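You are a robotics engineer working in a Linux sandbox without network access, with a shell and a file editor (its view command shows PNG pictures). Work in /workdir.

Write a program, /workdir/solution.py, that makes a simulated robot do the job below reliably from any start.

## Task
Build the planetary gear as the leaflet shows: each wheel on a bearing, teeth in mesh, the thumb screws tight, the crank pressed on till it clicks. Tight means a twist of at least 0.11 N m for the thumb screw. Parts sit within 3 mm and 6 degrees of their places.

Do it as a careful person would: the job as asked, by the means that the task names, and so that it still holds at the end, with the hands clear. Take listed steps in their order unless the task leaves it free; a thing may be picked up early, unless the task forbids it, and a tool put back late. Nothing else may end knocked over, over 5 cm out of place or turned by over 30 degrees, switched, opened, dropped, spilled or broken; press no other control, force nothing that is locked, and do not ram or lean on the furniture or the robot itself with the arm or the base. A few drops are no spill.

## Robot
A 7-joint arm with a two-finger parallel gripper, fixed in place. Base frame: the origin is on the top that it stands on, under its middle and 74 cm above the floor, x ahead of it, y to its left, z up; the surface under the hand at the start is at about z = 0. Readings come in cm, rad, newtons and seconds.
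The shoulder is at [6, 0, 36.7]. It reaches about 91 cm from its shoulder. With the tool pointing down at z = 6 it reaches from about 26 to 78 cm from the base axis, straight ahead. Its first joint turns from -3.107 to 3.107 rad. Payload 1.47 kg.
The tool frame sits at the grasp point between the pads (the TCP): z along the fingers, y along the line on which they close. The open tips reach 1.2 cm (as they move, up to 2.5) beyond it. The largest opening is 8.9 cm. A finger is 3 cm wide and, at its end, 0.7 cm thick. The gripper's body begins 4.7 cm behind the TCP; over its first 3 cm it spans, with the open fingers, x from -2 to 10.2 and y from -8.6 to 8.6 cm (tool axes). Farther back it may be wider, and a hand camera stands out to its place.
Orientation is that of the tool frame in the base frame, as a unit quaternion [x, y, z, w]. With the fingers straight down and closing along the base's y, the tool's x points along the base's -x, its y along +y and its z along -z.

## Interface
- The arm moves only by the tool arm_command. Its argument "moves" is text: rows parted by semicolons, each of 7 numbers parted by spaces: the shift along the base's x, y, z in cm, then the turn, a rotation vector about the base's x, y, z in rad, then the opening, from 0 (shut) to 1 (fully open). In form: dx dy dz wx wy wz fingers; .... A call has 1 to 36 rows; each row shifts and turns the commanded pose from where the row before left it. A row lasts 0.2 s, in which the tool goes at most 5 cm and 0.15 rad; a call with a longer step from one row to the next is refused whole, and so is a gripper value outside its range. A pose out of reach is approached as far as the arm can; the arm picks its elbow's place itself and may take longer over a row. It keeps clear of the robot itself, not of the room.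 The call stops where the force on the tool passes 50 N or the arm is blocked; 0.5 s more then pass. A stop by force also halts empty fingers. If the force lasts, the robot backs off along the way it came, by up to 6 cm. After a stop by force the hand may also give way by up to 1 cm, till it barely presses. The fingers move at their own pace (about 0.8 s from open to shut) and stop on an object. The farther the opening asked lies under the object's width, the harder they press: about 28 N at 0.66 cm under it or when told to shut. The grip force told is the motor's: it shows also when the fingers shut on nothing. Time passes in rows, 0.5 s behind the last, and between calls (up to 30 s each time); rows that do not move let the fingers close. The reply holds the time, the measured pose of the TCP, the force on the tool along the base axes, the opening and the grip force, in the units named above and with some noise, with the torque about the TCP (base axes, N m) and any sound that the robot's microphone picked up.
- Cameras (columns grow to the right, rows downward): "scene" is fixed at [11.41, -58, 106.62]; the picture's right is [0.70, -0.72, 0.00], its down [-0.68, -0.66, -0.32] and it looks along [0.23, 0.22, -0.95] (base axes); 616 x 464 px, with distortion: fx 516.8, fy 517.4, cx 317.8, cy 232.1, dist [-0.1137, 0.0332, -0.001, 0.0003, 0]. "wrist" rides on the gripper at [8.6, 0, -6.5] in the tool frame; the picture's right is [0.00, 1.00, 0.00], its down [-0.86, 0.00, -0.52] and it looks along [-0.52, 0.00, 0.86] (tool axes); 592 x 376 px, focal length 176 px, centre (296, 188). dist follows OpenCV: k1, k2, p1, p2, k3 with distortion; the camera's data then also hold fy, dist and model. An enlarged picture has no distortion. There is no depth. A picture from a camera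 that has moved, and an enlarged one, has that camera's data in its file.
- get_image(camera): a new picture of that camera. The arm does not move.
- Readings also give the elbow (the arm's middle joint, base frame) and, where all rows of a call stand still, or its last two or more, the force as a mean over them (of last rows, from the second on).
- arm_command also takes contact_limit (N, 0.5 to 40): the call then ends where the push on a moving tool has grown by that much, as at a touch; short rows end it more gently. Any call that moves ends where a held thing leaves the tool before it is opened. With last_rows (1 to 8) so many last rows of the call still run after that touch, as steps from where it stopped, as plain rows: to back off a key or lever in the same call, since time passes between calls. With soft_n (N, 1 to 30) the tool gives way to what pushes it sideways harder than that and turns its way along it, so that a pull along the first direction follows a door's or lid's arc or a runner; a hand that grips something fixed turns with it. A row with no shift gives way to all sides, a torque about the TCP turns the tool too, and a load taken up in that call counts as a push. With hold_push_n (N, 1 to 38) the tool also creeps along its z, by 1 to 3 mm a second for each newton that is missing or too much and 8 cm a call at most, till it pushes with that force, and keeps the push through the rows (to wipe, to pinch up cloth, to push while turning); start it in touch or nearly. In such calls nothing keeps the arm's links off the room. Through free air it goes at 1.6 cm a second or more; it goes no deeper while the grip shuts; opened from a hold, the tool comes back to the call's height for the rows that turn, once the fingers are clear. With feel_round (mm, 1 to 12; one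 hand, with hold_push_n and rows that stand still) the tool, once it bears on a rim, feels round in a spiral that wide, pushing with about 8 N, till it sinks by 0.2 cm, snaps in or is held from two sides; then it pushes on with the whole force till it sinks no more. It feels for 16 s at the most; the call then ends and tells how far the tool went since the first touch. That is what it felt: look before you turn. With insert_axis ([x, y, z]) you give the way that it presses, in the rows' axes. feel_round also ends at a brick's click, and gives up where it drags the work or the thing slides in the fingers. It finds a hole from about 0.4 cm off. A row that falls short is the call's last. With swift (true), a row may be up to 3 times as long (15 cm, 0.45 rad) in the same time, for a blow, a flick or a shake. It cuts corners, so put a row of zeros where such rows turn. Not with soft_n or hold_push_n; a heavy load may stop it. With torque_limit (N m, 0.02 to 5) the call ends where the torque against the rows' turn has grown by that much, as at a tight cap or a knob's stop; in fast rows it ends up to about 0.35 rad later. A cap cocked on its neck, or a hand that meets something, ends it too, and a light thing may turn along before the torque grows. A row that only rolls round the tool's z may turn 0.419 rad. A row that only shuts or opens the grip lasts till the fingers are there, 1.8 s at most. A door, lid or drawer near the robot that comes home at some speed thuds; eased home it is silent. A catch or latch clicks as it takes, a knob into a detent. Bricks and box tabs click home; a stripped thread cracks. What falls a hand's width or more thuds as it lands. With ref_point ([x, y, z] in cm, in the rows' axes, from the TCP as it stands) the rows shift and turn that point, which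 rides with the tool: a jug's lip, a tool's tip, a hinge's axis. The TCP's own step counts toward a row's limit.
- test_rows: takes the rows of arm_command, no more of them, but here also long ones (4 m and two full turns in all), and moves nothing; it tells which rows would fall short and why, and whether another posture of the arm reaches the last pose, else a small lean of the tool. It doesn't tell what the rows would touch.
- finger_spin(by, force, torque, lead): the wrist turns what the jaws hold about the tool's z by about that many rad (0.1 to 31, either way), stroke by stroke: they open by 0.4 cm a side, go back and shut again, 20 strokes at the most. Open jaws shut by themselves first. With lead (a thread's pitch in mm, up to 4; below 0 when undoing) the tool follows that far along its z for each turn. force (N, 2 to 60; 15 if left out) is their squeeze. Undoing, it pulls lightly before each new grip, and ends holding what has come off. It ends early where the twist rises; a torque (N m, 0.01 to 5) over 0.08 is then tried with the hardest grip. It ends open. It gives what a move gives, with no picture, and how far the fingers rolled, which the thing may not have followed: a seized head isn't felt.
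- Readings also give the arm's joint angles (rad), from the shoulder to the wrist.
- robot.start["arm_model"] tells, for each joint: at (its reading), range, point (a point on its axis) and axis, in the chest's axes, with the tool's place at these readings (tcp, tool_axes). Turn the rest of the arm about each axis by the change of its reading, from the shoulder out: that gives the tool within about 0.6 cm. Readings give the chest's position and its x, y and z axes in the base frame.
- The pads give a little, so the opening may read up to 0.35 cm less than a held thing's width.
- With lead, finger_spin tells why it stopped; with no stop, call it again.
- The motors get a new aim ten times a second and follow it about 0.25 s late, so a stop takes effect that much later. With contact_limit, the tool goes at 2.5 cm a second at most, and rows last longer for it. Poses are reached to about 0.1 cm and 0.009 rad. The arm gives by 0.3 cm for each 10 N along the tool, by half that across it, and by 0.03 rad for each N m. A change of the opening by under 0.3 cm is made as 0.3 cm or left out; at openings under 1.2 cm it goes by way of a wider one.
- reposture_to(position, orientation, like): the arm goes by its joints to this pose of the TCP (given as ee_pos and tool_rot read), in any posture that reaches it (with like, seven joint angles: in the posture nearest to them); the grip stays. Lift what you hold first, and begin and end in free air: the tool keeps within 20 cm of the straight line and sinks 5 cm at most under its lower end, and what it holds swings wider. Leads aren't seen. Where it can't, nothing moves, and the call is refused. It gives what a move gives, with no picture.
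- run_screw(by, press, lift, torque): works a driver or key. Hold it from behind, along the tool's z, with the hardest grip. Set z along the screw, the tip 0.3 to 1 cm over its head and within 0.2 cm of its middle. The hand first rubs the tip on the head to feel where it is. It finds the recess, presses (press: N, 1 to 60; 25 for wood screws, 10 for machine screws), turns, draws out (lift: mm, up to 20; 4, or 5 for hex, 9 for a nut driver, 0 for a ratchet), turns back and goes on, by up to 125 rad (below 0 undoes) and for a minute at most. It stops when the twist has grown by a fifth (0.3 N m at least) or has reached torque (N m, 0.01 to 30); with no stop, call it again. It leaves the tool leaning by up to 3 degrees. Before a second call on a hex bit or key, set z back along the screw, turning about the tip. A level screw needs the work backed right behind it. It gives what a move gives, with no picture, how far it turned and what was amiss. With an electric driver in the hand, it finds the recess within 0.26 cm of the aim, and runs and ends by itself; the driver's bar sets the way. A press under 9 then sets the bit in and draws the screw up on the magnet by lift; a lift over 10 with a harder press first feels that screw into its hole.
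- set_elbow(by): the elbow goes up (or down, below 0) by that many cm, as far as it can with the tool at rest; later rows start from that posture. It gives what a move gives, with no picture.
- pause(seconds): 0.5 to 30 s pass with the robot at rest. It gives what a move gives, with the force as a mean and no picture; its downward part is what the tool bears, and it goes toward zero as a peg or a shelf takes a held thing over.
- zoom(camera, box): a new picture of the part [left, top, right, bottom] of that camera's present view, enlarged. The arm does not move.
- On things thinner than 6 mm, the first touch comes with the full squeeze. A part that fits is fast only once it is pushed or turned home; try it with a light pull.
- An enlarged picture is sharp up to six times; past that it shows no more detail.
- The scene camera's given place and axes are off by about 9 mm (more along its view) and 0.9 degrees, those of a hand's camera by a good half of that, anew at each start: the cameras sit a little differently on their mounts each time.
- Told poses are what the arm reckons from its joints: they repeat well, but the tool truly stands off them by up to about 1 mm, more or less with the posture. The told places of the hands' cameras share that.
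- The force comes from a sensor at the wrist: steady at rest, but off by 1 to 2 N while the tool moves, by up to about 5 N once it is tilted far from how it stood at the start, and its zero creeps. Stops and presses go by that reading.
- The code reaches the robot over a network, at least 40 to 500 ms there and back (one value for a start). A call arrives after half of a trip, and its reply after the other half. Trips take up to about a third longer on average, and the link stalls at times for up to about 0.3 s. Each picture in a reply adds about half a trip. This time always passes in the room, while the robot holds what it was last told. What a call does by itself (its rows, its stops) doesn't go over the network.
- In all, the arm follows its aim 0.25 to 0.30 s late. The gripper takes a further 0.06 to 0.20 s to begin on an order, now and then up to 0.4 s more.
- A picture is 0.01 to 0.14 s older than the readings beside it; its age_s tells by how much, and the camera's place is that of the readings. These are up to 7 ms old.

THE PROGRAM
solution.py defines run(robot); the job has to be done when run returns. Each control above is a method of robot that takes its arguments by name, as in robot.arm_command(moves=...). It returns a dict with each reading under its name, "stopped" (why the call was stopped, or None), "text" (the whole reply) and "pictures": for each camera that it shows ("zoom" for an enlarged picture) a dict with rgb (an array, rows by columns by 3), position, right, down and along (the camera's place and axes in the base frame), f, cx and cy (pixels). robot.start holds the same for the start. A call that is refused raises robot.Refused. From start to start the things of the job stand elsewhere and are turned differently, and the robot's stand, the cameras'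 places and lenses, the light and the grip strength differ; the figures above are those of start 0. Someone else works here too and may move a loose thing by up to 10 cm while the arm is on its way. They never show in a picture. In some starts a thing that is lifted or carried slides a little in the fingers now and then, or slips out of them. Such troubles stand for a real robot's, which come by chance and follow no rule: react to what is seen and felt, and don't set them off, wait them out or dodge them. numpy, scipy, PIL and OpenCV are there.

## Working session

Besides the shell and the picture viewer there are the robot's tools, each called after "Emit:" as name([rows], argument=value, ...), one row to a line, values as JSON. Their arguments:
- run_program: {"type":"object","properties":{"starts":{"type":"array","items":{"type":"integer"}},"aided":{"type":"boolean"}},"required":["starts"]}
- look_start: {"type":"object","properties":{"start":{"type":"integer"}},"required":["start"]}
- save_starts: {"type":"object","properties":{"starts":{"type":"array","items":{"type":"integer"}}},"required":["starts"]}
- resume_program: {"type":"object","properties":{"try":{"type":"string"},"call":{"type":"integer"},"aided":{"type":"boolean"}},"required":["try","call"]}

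Start 0 reads:
t: 0.0
ee_pos: [45.13, -10.78, 28.03]
tool_rot: [0.002, 1.0, 0.0, 0.001]
contact_force: [0.0, 0.0, 0.0]
wrist_torque: [0.0, 0.0, 0.0]
opening: 8.87
gripper_force: 0.0
joint angles: [-1.827, -0.944, 1.283, 2.276, 0.918, 1.365, 2.161]
elbow: [16.71, 20.81, 55.1]
chest position: [-0.0, -0.02, 36.69]
chest axes: [[1.0, -0.0002, 0.0], [0.0002, 1.0, 0.0], [0.0, 0.0, 1.0]]
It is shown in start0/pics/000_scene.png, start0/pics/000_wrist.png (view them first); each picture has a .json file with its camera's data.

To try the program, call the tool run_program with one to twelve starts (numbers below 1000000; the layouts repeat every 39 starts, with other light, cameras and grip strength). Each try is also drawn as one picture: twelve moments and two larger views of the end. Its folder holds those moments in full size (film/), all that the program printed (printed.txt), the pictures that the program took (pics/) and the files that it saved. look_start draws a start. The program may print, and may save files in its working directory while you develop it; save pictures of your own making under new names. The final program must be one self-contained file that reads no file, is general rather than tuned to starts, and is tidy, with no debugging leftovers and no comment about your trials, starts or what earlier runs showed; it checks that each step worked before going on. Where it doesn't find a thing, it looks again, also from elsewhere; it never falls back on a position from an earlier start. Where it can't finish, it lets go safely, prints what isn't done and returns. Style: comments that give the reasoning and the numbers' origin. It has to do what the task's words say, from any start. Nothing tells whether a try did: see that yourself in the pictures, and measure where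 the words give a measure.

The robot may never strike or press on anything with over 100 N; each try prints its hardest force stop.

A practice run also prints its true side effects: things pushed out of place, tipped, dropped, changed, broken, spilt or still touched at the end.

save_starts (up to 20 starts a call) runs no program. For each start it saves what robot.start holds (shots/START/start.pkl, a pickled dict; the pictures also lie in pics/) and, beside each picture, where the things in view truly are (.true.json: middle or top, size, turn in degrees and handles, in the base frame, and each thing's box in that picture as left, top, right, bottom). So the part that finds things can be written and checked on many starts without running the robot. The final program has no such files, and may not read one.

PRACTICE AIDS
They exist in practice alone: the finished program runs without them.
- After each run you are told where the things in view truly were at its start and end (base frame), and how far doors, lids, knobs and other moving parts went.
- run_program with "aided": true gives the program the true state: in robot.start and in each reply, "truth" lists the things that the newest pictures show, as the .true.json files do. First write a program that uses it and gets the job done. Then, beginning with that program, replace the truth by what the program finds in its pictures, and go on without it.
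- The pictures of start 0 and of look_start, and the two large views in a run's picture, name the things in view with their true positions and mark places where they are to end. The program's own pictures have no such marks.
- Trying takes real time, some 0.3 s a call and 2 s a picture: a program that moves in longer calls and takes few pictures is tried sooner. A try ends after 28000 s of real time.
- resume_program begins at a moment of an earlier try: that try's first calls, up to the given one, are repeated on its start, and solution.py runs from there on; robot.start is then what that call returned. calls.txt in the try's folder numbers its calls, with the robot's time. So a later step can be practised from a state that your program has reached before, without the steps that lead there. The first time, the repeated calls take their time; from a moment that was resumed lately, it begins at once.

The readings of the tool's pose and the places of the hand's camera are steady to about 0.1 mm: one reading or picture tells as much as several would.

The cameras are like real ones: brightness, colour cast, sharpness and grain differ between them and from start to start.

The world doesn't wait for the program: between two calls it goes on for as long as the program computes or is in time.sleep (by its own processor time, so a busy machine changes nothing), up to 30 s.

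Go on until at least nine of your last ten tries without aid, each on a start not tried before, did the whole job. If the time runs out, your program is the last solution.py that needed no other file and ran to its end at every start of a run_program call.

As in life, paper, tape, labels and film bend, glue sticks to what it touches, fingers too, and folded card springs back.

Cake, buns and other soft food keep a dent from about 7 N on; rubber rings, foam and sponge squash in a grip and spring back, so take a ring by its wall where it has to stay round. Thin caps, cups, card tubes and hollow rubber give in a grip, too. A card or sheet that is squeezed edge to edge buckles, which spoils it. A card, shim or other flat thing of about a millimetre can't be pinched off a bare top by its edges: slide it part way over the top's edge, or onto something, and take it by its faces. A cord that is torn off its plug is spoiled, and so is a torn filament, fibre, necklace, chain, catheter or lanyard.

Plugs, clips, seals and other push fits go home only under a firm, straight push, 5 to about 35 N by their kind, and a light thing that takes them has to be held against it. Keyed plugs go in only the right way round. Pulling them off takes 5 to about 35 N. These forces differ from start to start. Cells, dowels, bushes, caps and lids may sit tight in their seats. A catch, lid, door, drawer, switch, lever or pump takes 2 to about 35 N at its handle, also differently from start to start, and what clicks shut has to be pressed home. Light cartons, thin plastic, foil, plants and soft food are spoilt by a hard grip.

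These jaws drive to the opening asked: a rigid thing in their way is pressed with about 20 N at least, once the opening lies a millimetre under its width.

```bash
cd /workdir; ls -laR . | head -50; cat start0/pics/*.json; nproc; free -g; python3 -c "import cv2, scipy, numpy; print(cv2.__version__, scipy.__version__, numpy.__version__)"
```

```text
.:
total 16
drwxr-xr-x  4 agent agent 4096 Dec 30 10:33 .
drwxr-xr-x 22 root  root  4096 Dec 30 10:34 ..
drwxr-xr-x  2 agent agent 4096 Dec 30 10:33 pics
drwxr-xr-x  3 agent agent 4096 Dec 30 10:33 start0

./pics:
total 8
drwxr-xr-x 2 agent agent 4096 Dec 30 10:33 .
drwxr-xr-x 4 agent agent 4096 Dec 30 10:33 ..

./start0:
total 12
drwxr-xr-x 3 agent agent 4096 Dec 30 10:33 .
drwxr-xr-x 4 agent agent 4096 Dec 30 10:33 ..
drwxr-xr-x 2 agent agent 4096 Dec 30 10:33 pics

./start0/pics:
total 724
drwxr-xr-x 2 agent agent   4096 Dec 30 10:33 .
drwxr-xr-x 3 agent agent   4096 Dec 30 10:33 ..
-rw-r--r-- 1 agent agent    273 Jan  1  1970 000_scene.json
-rw-r--r-- 1 agent agent 407865 Jan  1  1970 000_scene.png
-rw-r--r-- 1 agent agent    193 Jan  1  1970 000_wrist.json
-rw-r--r-- 1 agent agent 313827 Jan  1  1970 000_wrist.png
{"position": [11.41, -58.0, 106.62], "right": [0.6978, -0.7162, 0.0], "down": [-0.6794, -0.662, -0.3165], "along": [0.2267, 0.2209, -0.9486], "f": 516.8, "cx": 317.8, "cy": 232.1, "fy": 517.4, "dist": [-0.1137, 0.0332, -0.001, 0.0003, 0], "model": "radial", "age_s": 0.037}{"position": [36.49, -10.67, 34.44], "right": [0.002, 1.0, 0.0011], "down": [0.8549, -0.0022, 0.5188], "along": [0.5188, -0.0001, -0.8549], "f": 176.1, "cx": 296.0, "cy": 188.0, "age_s": 0.027}2
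               total        used        free      shared  buff/cache   available
Mem:               3           0           3           0           0           3
Swap:              0           0           0
4.12.0 1.16.1 2.3.5
```

View /workdir/start0/pics/000_scene.png

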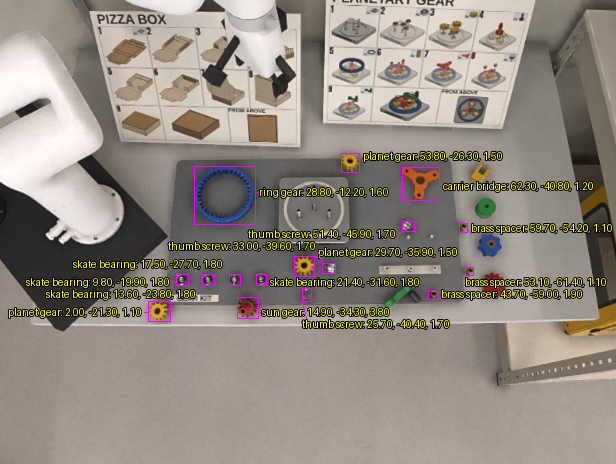

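View /workdir/start0/pics/000_wrist.png

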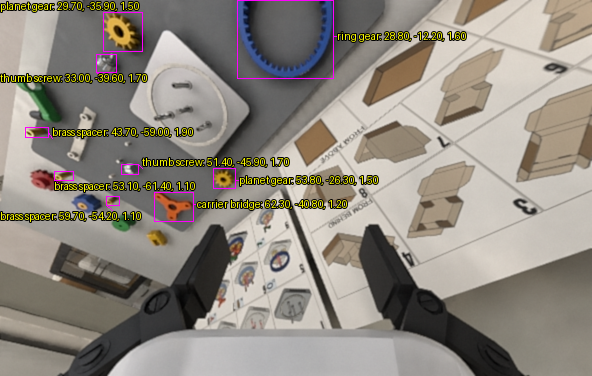

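Emit:
save_starts(starts=[0,1,2,3,4,5,6,7,8,9,10,11,12,13,14,15,16,17,18,19])

```text
shots/0: start.pkl, pics/000_scene.true.json, pics/000_wrist.true.json
shots/1: start.pkl, pics/000_scene.true.json, pics/000_wrist.true.json
shots/2: start.pkl, pics/000_scene.true.json, pics/000_wrist.true.json
shots/3: start.pkl, pics/000_scene.true.json, pics/000_wrist.true.json
shots/4: start.pkl, pics/000_scene.true.json, pics/000_wrist.true.json
shots/5: start.pkl, pics/000_scene.true.json, pics/000_wrist.true.json
shots/6: start.pkl, pics/000_scene.true.json, pics/000_wrist.true.json
shots/7: start.pkl, pics/000_scene.true.json, pics/000_wrist.true.json
shots/8: start.pkl, pics/000_scene.true.json, pics/000_wrist.true.json
shots/9: start.pkl, pics/000_scene.true.json, pics/000_wrist.true.json
shots/10: start.pkl, pics/000_scene.true.json, pics/000_wrist.true.json
shots/11: start.pkl, pics/000_scene.true.json, pics/000_wrist.true.json
shots/12: start.pkl, pics/000_scene.true.json, pics/000_wrist.true.json
shots/13: start.pkl, pics/000_scene.true.json, pics/000_wrist.true.json
shots/14: start.pkl, pics/000_scene.true.json, pics/000_wrist.true.json
shots/15: start.pkl, pics/000_scene.true.json, pics/000_wrist.true.json
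shots/16: start.pkl, pics/000_scene.true.json, pics/000_wrist.true.json
shots/17: start.pkl, pics/000_scene.true.json, pics/000_wrist.true.json
shots/18: start.pkl, pics/000_scene.true.json, pics/000_wrist.true.json
shots/19: start.pkl, pics/000_scene.true.json, pics/000_wrist.true.json
```

```bash
cd /workdir; cat > solution.py <<'EOF'
import numpy as np
from PIL import Image
def run(robot):
    print({k:v for k,v in robot.start.items() if k not in('pictures',)})
    print([m for m in dir(robot)])
    boxes=[[320,0,520,140],[325,5,425,80],[420,5,520,80],[320,45,420,120],[410,55,510,130],[265,165,365,245],[160,240,340,330],[370,150,520,320],[185,155,285,235]]
    for i,b in enumerate(boxes):
        r=robot.zoom(camera='scene',box=b)
        p=r['pictures']['zoom']
        print(r['text'],p['rgb'].shape,{k:v for k,v in p.items() if k!='rgb'})
        Image.fromarray(p['rgb']).save(f'z{i}.png')
EOF
```

```text
(no output)
```

Emit:
run_program(starts=[0], aided=true)

```text
start 0: the program ran to its end; ended at 4 s after 9 calls; force stops 0; side effects: none; picture: runs/002_start0/film.png
truly, at the start (base frame, cm): skate bearing middle [9.8, -19.9, 1.8], turned -45.0 degrees; skate bearing middle [13.6, -23.8, 1.8], turned -45.0 degrees; skate bearing middle [17.5, -27.7, 1.8], turned -45.0 degrees; skate bearing middle [21.4, -31.6, 1.8], turned -45.0 degrees; planet gear middle [2.0, -21.3, 1.1], turned -123.0 degrees; brass spacer middle [43.7, -59.0, 1.9], turned 160.0 degrees; planet gear middle [29.7, -35.9, 1.5], turned 113.0 degrees; brass spacer middle [53.1, -61.4, 1.1], turned -169.0 degrees; planet gear middle [53.8, -26.3, 1.5], turned 117.0 degrees; brass spacer middle [59.7, -54.2, 1.1], turned -57.0 degrees; sun gear middle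 [14.9, -34.3, 3.8], turned 48.0 degrees; ring gear middle [28.8, -12.2, 1.6], turned -45.0 degrees; carrier bridge middle [62.3, -40.8, 1.2], turned -114.0 degrees; thumb screw middle [33.0, -39.6, 1.7], turned 35.0 degrees; thumb screw middle [25.7, -40.4, 1.7], turned 138.0 degrees; thumb screw middle [51.4, -45.9, 1.7], turned 2.0 degrees
truly, at the end (base frame, cm): skate bearing middle [9.8, -19.9, 1.8], turned -45.0 degrees; skate bearing middle [13.6, -23.8, 1.8], turned -45.0 degrees; skate bearing middle [17.5, -27.7, 1.8], turned -45.0 degrees; skate bearing middle [21.4, -31.6, 1.8], turned -45.0 degrees; planet gear middle [2.0, -21.3, 1.1], turned -123.0 degrees; brass spacer middle [43.7, -59.0, 1.9], turned 160.0 degrees; planet gear middle [29.7, -35.9, 1.5], turned 113.0 degrees; brass spacer middle [53.1, -61.4, 1.1], turned -169.0 degrees; planet gear middle [53.8, -26.3, 1.5], turned 117.0 degrees; brass spacer middle [59.7, -54.2, 1.1], turned -57.0 degrees; sun gear middle [14.9, -34.3, 3.8], turned 48.0 degrees; ring gear middle [28.8, -12.2, 1.6], turned -45.0 degrees; carrier bridge middle [62.3, -40.8, 1.2], turned -114.0 degrees; thumb screw middle [33.0, -39.6, 1.7], turned 35.0 degrees; thumb screw middle [25.7, -40.4, 1.7], turned 138.0 degrees; thumb screw middle [51.4, -45.9, 1.7], turned 2.0 degrees
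 array([-0.6794, -0.662 , -0.3165]), 'along': array([ 0.2267,  0.2209, -0.9486]), 'f': 1531.9, 'cx': -6.7, 'cy': 724.3, 'age_s': 0.037}
5.82 times; it has an f, cx and cy of its own (462, 616, 3) {'position': array([ 11.41, -58.  , 106.62]), 'right': array([ 0.6978, -0.7162,  0.    ]), 'down': array([-0.6794, -0.662 , -0.3165]), 'along': array([ 0.2267,  0.2209, -0.9486]), 'f': 3009.7, 'cx': -33.5, 'cy': 1354.4, 'age_s': 0.049}
5.68 times; it has an f, cx and cy of its own (462, 616, 3) {'position': array([ 11.41, -58.  , 106.62]), 'right': array([ 0.6978, -0.7162,  0.    ]), 'down': array([-0.6794, -0.662 , -0.3165]), 'along': array([ 0.2267,  0.2209, -0.9486]), 'f': 2937.5, 'cx': -582.6, 'cy': 1337.0, 'age_s': 0.047}
5.94 times; it has an f, cx and cy of its own (462, 616, 3) {'position': array([ 11.41, -58.  , 106.62]), 'right': array([ 0.6978, -0.7162,  0.    ]), 'down': array([-0.6794, -0.662 , -0.3165]), 'along': array([ 0.2267,  0.2209, -0.9486]), 'f': 3071.6, 'cx': -8.0, 'cy': 1130.7, 'age_s': 0.046}
5.85 times; it has an f, cx and cy of its own (462, 616, 3) {'position': array([ 11.41, -58.  , 106.62]), 'right': array([ 0.6978, -0.7162,  0.    ]), 'down': array([-0.6794, -0.662 , -0.3165]), 'along': array([ 0.2267,  0.2209, -0.9486]), 'f': 3023.3, 'cx': -541.6, 'cy': 1063.0, 'age_s': 0.044}
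5.77 times; it has an f, cx and cy of its own (462, 616, 3) {'position': array([ 11.41, -58.  , 106.62]), 'right': array([ 0.6978, -0.7162,  0.    ]), 'down': array([-0.6794, -0.662 , -0.3165]), 'along': array([ 0.2267,  0.2209, -0.9486]), 'f': 2983.1, 'cx': 324.3, 'cy': 387.6, 'age_s': 0.043}
3.37 times; it has an f, cx and cy of its own (462, 616, 3) {'position': array([ 11.41, -58.  , 106.62]), 'right': array([ 0.6978, -0.7162,  0.    ]), 'down': array([-0.6794, -0.662 , -0.3165]), 'along': array([ 0.2267,  0.2209, -0.9486]), 'f': 1744.1, 'cx': 540.7, 'cy': 49.9, 'age_s': 0.038}
2.67 times; it has an f, cx and cy of its own (462, 616, 3) {'position': array([ 11.41, -58.  , 106.62]), 'right': array([ 0.6978, -0.7162,  0.    ]), 'down': array([-0.6794, -0.662 , -0.3165]), 'along': array([ 0.2267,  0.2209, -0.9486]), 'f': 1378.5, 'cx': -37.1, 'cy': 222.6, 'age_s': 0.033}
5.73 times; it has an f, cx and cy of its own (462, 616, 3) {'position': array([ 11.41, -58.  , 106.62]), 'right': array([ 0.6978, -0.7162,  0.    ]), 'down': array([-0.6794, -0.662 , -0.3165]), 'along': array([ 0.2267,  0.2209, -0.9486]), 'f': 2960.1, 'cx': 786.2, 'cy': 445.1, 'age_s': 0.041}
```

```bash
cd /workdir; ls -R runs | head -60; head -c 9000 runs/002_start0/printed.txt; cat shots/0/pics/000_scene.true.json
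```

```text
runs:
002_start0

runs/002_start0:
calls.txt
film
film.png
pics
printed.txt
solution.py
z0.png
z1.png
z2.png
z3.png
z4.png
z5.png
z6.png
z7.png
z8.png

runs/002_start0/film:
00_0s.png
01_0s.png
02_0s.png
03_0s.png
04_0s.png
05_0s.png
06_4s.png
07_4s.png
08_4s.png
09_4s.png
10_4s.png
11_4s.png

runs/002_start0/pics:
000_scene.json
000_scene.png
000_wrist.json
000_wrist.png
001_zoom.json
001_zoom.png
002_zoom.json
002_zoom.png
003_zoom.json
003_zoom.png
004_zoom.json
004_zoom.png
005_zoom.json
005_zoom.png
006_zoom.json
006_zoom.png
007_zoom.json
007_zoom.png
008_zoom.json
008_zoom.png
009_zoom.json
009_zoom.png
{'stopped': None, 'text': 't: 0.0\nee_pos: [45.13, -10.78, 28.03]\ntool_rot: [0.002, 1.0, 0.0, 0.001]\ncontact_force: [0.0, 0.0, 0.0]\nwrist_torque: [0.0, 0.0, 0.0]\nopening: 8.87\ngripper_force: 0.0\njoint angles: [-1.827, -0.944, 1.283, 2.276, 0.918, 1.365, 2.161]\nelbow: [16.71, 20.81, 55.1]\nchest position: [-0.0, -0.02, 36.69]\nchest axes: [[1.0, -0.0002, 0.0], [0.0002, 1.0, 0.0], [0.0, 0.0, 1.0]]', 't': 0.0, 'ee_pos': [45.13, -10.78, 28.03], 'tool_rot': [0.002, 1.0, 0.0, 0.001], 'contact_force': [0.0, 0.0, 0.0], 'wrist_torque': [0.0, 0.0, 0.0], 'opening': 8.87, 'gripper_force': 0.0, 'joint angles': [-1.827, -0.944, 1.283, 2.276, 0.918, 1.365, 2.161], 'elbow': [16.71, 20.81, 55.1], 'chest position': [-0.0, -0.02, 36.69], 'chest axes': [[1.0, -0.0002, 0.0], [0.0002, 1.0, 0.0], [0.0, 0.0, 1.0]], 'truth': [{'name': 'skate bearing', 'centre': [9.8, -19.9, 1.8], 'size': [2.2, 2.2, 0.7], 'yaw': -45.0, 'tilt': 0, 'foot_top_z': [1.4, 2.1]}, {'name': 'skate bearing', 'centre': [13.6, -23.8, 1.8], 'size': [2.2, 2.2, 0.7], 'yaw': -45.0, 'tilt': 0, 'foot_top_z': [1.4, 2.1]}, {'name': 'skate bearing', 'centre': [17.5, -27.7, 1.8], 'size': [2.2, 2.2, 0.7], 'yaw':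 -45.0, 'tilt': 0, 'foot_top_z': [1.4, 2.1]}, {'name': 'skate bearing', 'centre': [21.4, -31.6, 1.8], 'size': [2.2, 2.2, 0.7], 'yaw': -45.0, 'tilt': 0, 'foot_top_z': [1.4, 2.1]}, {'name': 'planet gear', 'centre': [2.0, -21.3, 1.1], 'size': [4.2, 4.2, 1.4], 'yaw': -123.0, 'tilt': 12, 'foot_top_z': [-0.2, 2.4]}, {'name': 'brass spacer', 'centre': [43.7, -59.0, 1.9], 'size': [1.3, 1.3, 2.2], 'yaw': 160.0, 'tilt': 0, 'foot_top_z': [0.8, 3.0]}, {'name': 'planet gear', 'centre': [29.7, -35.9, 1.5], 'size': [4.2, 4.2, 1.4], 'yaw': 113.0, 'tilt': 0, 'foot_top_z': [0.8, 2.2]}, {'name': 'brass spacer', 'centre': [53.1, -61.4, 1.1], 'size': [1.3, 1.3, 2.2], 'yaw': -169.0, 'tilt': 0, 'foot_top_z': [0.0, 2.2]}, {'name': 'planet gear', 'centre': [53.8, -26.3, 1.5], 'size': [4.2, 4.2, 1.4], 'yaw': 117.0, 'tilt': 0, 'foot_top_z': [0.8, 2.2]}, {'name': 'brass spacer', 'centre': [59.7, -54.2, 1.1], 'size': [1.3, 1.3, 2.2], 'yaw': -57.0, 'tilt': 0, 'foot_top_z': [0.0, 2.2]}, {'name': 'sun gear', 'centre': [14.9, -34.3, 3.8], 'size': [4.2, 4.2, 6.6], 'yaw': 48.0, 'tilt': 18, 'foot_top_z': [0.0, 7.5]}, {'name': 'ring gear', 'centre': [28.8, -12.2, 1.6], 'size': [13.1, 13.1, 1.6], 'yaw': -45.0, 'tilt': 0, 'foot_top_z': [0.8, 2.4]}, {'name': 'carrier bridge', 'centre': [62.3, -40.8, 1.2], 'size': [8.2, 7.4, 0.8], 'yaw': -114.0, 'tilt': 0, 'foot_top_z': [0.8, 1.6]}, {'name': 'thumb screw', 'centre': [33.0, -39.6, 1.7], 'size': [1.9, 1.9, 2.5], 'yaw': 35.0, 'tilt': 90, 'foot_top_z': [0.6, 2.8]}, {'name': 'thumb screw', 'centre': [25.7, -40.4, 1.7], 'size': [1.9, 1.9, 2.5], 'yaw': 138.0, 'tilt': 90, 'foot_top_z': [0.6, 2.8]}, {'name': 'thumb screw', 'centre': [51.4, -45.9, 1.7], 'size': [1.9, 1.9, 2.5], 'yaw': 2.0, 'tilt': 90, 'foot_top_z': [0.6, 2.8]}], 'arm_model': {'at': [-1.82666, -0.94387, 1.28352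, 2.27504, 0.91787, 1.36432, 2.16124], 'range': [[-3.05433, 3.05433], [-2.02458, 2.05949], [-3.05433, 3.05433], [-0.05236, 3.15905], [-3.05433, 3.05433], [-1.65806, 3.10669], [-3.05433, 3.05433]], 'point': [[6.0, 0.0, 0.0], [6.0, 0.0, 0.0], [12.0, 22.96, 17.19], [16.65, 20.84, 18.4], [40.88, -4.46, 15.99], [40.88, -4.46, 15.99], [45.1, -10.79, 6.29]], 'axis': [[0.0, 0.0, 1.0], [0.9675, -0.253, 0.0], [0.2049, 0.7835, 0.5867], [0.4164, 0.4727, -0.7766], [0.5424, -0.8147, -0.205], [0.8326, 0.5539, 0.0012], [0.001, 0.0007, -1.0]], 'slides': [False, False, False, False, False, False, False], 'tcp': [45.12, -10.77, -8.69], 'tool_axes': [[-1.0, 0.0033, -0.001], [0.0033, 1.0, 0.0007], [0.001, 0.0007, -1.0]]}}
['Refused', '__class__', '__delattr__', '__dict__', '__dir__', '__doc__', '__eq__', '__firstlineno__', '__format__', '__ge__', '__getattr__', '__getattribute__', '__getstate__', '__gt__', '__hash__', '__init__', '__init_subclass__', '__le__', '__lt__', '__module__', '__ne__', '__new__', '__reduce__', '__reduce_ex__', '__repr__', '__setattr__', '__sizeof__', '__static_attributes__', '__str__', '__subclasshook__', '__weakref__', '_answer', '_n', 'start']
2.96 times; it has an f, cx and cy of its own (462, 616, 3) {'position': array([ 11.41, -58.  , 106.62]), 'right': array([ 0.6978, -0.7162,  0.    ]), 'down': array([-0.6794, -0.662 , -0.3165]), 'along': array([ 0.2267,  0.2209, -0.9486]), 'f': 1531.9, 'cx': -6.7, 'cy': 724.3, 'age_s': 0.037}
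5.82 times; it has an f, cx and cy of its own (462, 616, 3) {'position': array([ 11.41, -58.  , 106.62]), 'right': array([ 0.6978, -0.7162,  0.    ]), 'down': array([-0.6794, -0.662 , -0.3165]), 'along': array([ 0.2267,  0.2209, -0.9486]), 'f': 3009.7, 'cx': -33.5, 'cy': 1354.4, 'age_s': 0.049}
5.68 times; it has an f, cx and cy of its own (462, 616, 3) {'position': array([ 11.41, -58.  , 106.62]), 'right': array([ 0.6978, -0.7162,  0.    ]), 'down': array([-0.6794, -0.662 , -0.3165]), 'along': array([ 0.2267,  0.2209, -0.9486]), 'f': 2937.5, 'cx': -582.6, 'cy': 1337.0, 'age_s': 0.047}
5.94 times; it has an f, cx and cy of its own (462, 616, 3) {'position': array([ 11.41, -58.  , 106.62]), 'right': array([ 0.6978, -0.7162,  0.    ]), 'down': array([-0.6794, -0.662 , -0.3165]), 'along': array([ 0.2267,  0.2209, -0.9486]), 'f': 3071.6, 'cx': -8.0, 'cy': 1130.7, 'age_s': 0.046}
5.85 times; it has an f, cx and cy of its own (462, 616, 3) {'position': array([ 11.41, -58.  , 106.62]), 'right': array([ 0.6978, -0.7162,  0.    ]), 'down': array([-0.6794, -0.662 , -0.3165]), 'along': array([ 0.2267,  0.2209, -0.9486]), 'f': 3023.3, 'cx': -541.6, 'cy': 1063.0, 'age_s': 0.044}
5.77 times; it has an f, cx and cy of its own (462, 616, 3) {'position': array([ 11.41, -58.  , 106.62]), 'right': array([ 0.6978, -0.7162,  0.    ]), 'down': array([-0.6794, -0.662 , -0.3165]), 'along': array([ 0.2267,  0.2209, -0.9486]), 'f': 2983.1, 'cx': 324.3, 'cy': 387.6, 'age_s': 0.043}
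3.37 times; it has an f, cx and cy of its own (462, 616, 3) {'position': array([ 11.41, -58.  , 106.62]), 'right': array([ 0.6978, -0.7162,  0.    ]), 'down': array([-0.6794, -0.662 , -0.3165]), 'along': array([ 0.2267,  0.2209, -0.9486]), 'f': 1744.1, 'cx': 540.7, 'cy': 49.9, 'age_s': 0.038}
2.67 times; it has an f, cx and cy of its own (462, 616, 3) {'position': array([ 11.41, -58.  , 106.62]), 'right': array([ 0.6978, -0.7162,  0.    ]), 'down': array([-0.6794, -0.662 , -0.3165]), 'along': array([ 0.2267,  0.2209, -0.9486]), 'f': 1378.5, 'cx': -37.1, 'cy': 222.6, 'age_s': 0.033}
5.73 times; it has an f, cx and cy of its own (462, 616, 3) {'position': array([ 11.41, -58.  , 106.62]), 'right': array([ 0.6978, -0.7162,  0.    ]), 'down': array([-0.6794, -0.662 , -0.3165]), 'along': array([ 0.2267,  0.2209, -0.9486]), 'f': 2960.1, 'cx': 786.2, 'cy': 445.1, 'age_s': 0.041}
{"time_s": 0.0, "things": [{"name": "skate bearing", "centre": [9.8, -19.9, 1.8], "size": [2.2, 2.2, 0.7], "yaw": -45.0, "tilt": 0, "foot_top_z": [1.4, 2.1], "box": [176, 274, 188, 285]}, {"name": "skate bearing", "centre": [13.6, -23.8, 1.8], "size": [2.2, 2.2, 0.7], "yaw": -45.0, "tilt": 0, "foot_top_z": [1.4, 2.1], "box": [202, 274, 214, 285]}, {"name": "skate bearing", "centre": [17.5, -27.7, 1.8], "size": [2.2, 2.2, 0.7], "yaw": -45.0, "tilt": 0, "foot_top_z": [1.4, 2.1], "box": [229, 274, 240, 285]}, {"name": "skate bearing", "centre": [21.4, -31.6, 1.8], "size": [2.2, 2.2, 0.7], "yaw": -45.0, "tilt": 0, "foot_top_z": [1.4, 2.1], "box": [256, 274, 266, 285]}, {"name": "planet gear", "centre": [2.0, -21.3, 1.1], "size": [4.2, 4.2, 1.4], "yaw": -123.0, "tilt": 12, "foot_top_z": [-0.2, 2.4], "box": [148, 301, 170, 321]}, {"name": "brass spacer", "centre": [43.7, -59.0, 1.9], "size": [1.3, 1.3, 2.2], "yaw":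 160.0, "tilt": 0, "foot_top_z": [0.8, 3.0], "box": [428, 290, 437, 299]}, {"name": "planet gear", "centre": [29.7, -35.9, 1.5], "size": [4.2, 4.2, 1.4], "yaw": 113.0, "tilt": 0, "foot_top_z": [0.8, 2.2], "box": [294, 256, 314, 276]}, {"name": "brass spacer", "centre": [53.1, -61.4, 1.1], "size": [1.3, 1.3, 2.2], "yaw": -169.0, "tilt": 0, "foot_top_z": [0.0, 2.2], "box": [465, 267, 473, 275]}, {"name": "planet gear", "centre": [53.8, -26.3, 1.5], "size": [4.2, 4.2, 1.4], "yaw": 117.0, "tilt": 0, "foot_top_z": [0.8, 2.2], "box": [341, 153, 359, 172]}, {"name": "brass spacer", "centre": [59.7, -54.2, 1.1], "size": [1.3, 1.3, 2.2], "yaw": -57.0, "tilt": 0, "foot_top_z": [0.0, 2.2], "box": [459, 223, 467, 232]}, {"name": "sun gear", "centre": [14.9, -34.3, 3.8], "size": [4.2, 4.2, 6.6], "yaw": 48.0, "tilt": 18, "foot_top_z": [0.0, 7.5], "box": [237, 297, 258, 318]}, {"name": "ring gear", "centre": [28.8, -12.2, 1.6], "size": [13.1, 13.1, 1.6], "yaw": -45.0, "tilt": 0, "foot_top_z": [0.8, 2.4], "box": [194, 166, 255, 224]}, {"name": "carrier bridge", "centre": [62.3, -40.8, 1.2], "size": [8.2, 7.4, 0.8], "yaw": -114.0, "tilt": 0, "foot_top_z": [0.8, 1.6], "box": [402, 167, 439, 200]}, {"name": "thumb screw", "centre": [33.0, -39.6, 1.7], "size": [1.9, 1.9, 2.5], "yaw": 35.0, "tilt": 90, "foot_top_z": [0.6, 2.8], "box": [322, 263, 335, 273]}, {"name": "thumb screw", "centre": [25.7, -40.4, 1.7], "size": [1.9, 1.9, 2.5], "yaw": 138.0, "tilt": 90, "foot_top_z": [0.6, 2.8], "box": [302, 288, 311, 301]}, {"name": "thumb screw", "centre": [51.4, -45.9, 1.7], "size": [1.9, 1.9, 2.5], "yaw": 2.0, "tilt": 90, "foot_top_z": [0.6, 2.8], "box": [402, 221, 414, 231]}]}
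```

View /workdir/runs/002_start0/z0.png

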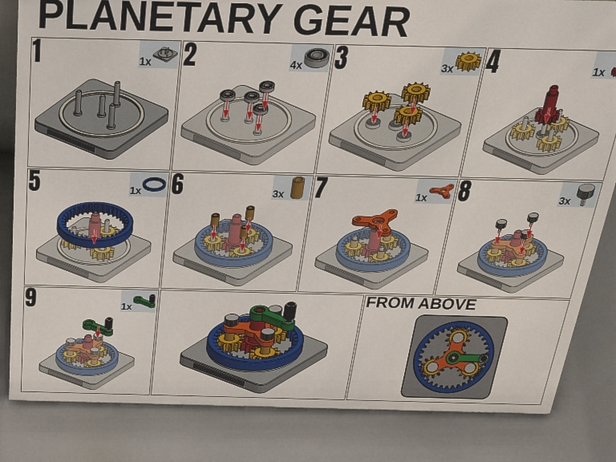

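```bash
cd /workdir; mkdir -p v; cat > mont.py <<'EOF'
import sys
from PIL import Image
def mont(files,out,cols=2,scale=1.0):
    ims=[Image.open(f).convert('RGB') if isinstance(f,str) else f for f in files]
    ims=[i.resize((int(i.width*scale),int(i.height*scale)),Image.LANCZOS) for i in ims]
    w=max(i.width for i in ims);h=max(i.height for i in ims)
    rows=(len(ims)+cols-1)//cols
    M=Image.new('RGB',(w*cols,h*rows))
    for k,i in enumerate(ims): M.paste(i,((k%cols)*w,(k//cols)*h))
    M.save(out)
if __name__=='__main__':
    mont(sys.argv[4:],sys.argv[1],int(sys.argv[2]),float(sys.argv[3]))
EOF
R=runs/002_start0; python3 mont.py v/a.png 2 1.2 $R/z1.png $R/z2.png $R/z3.png $R/z4.png; python3 mont.py v/b.png 2 1.2 $R/z5.png $R/z6.png $R/z7.png $R/z8.png
```

```text
(no output)
```

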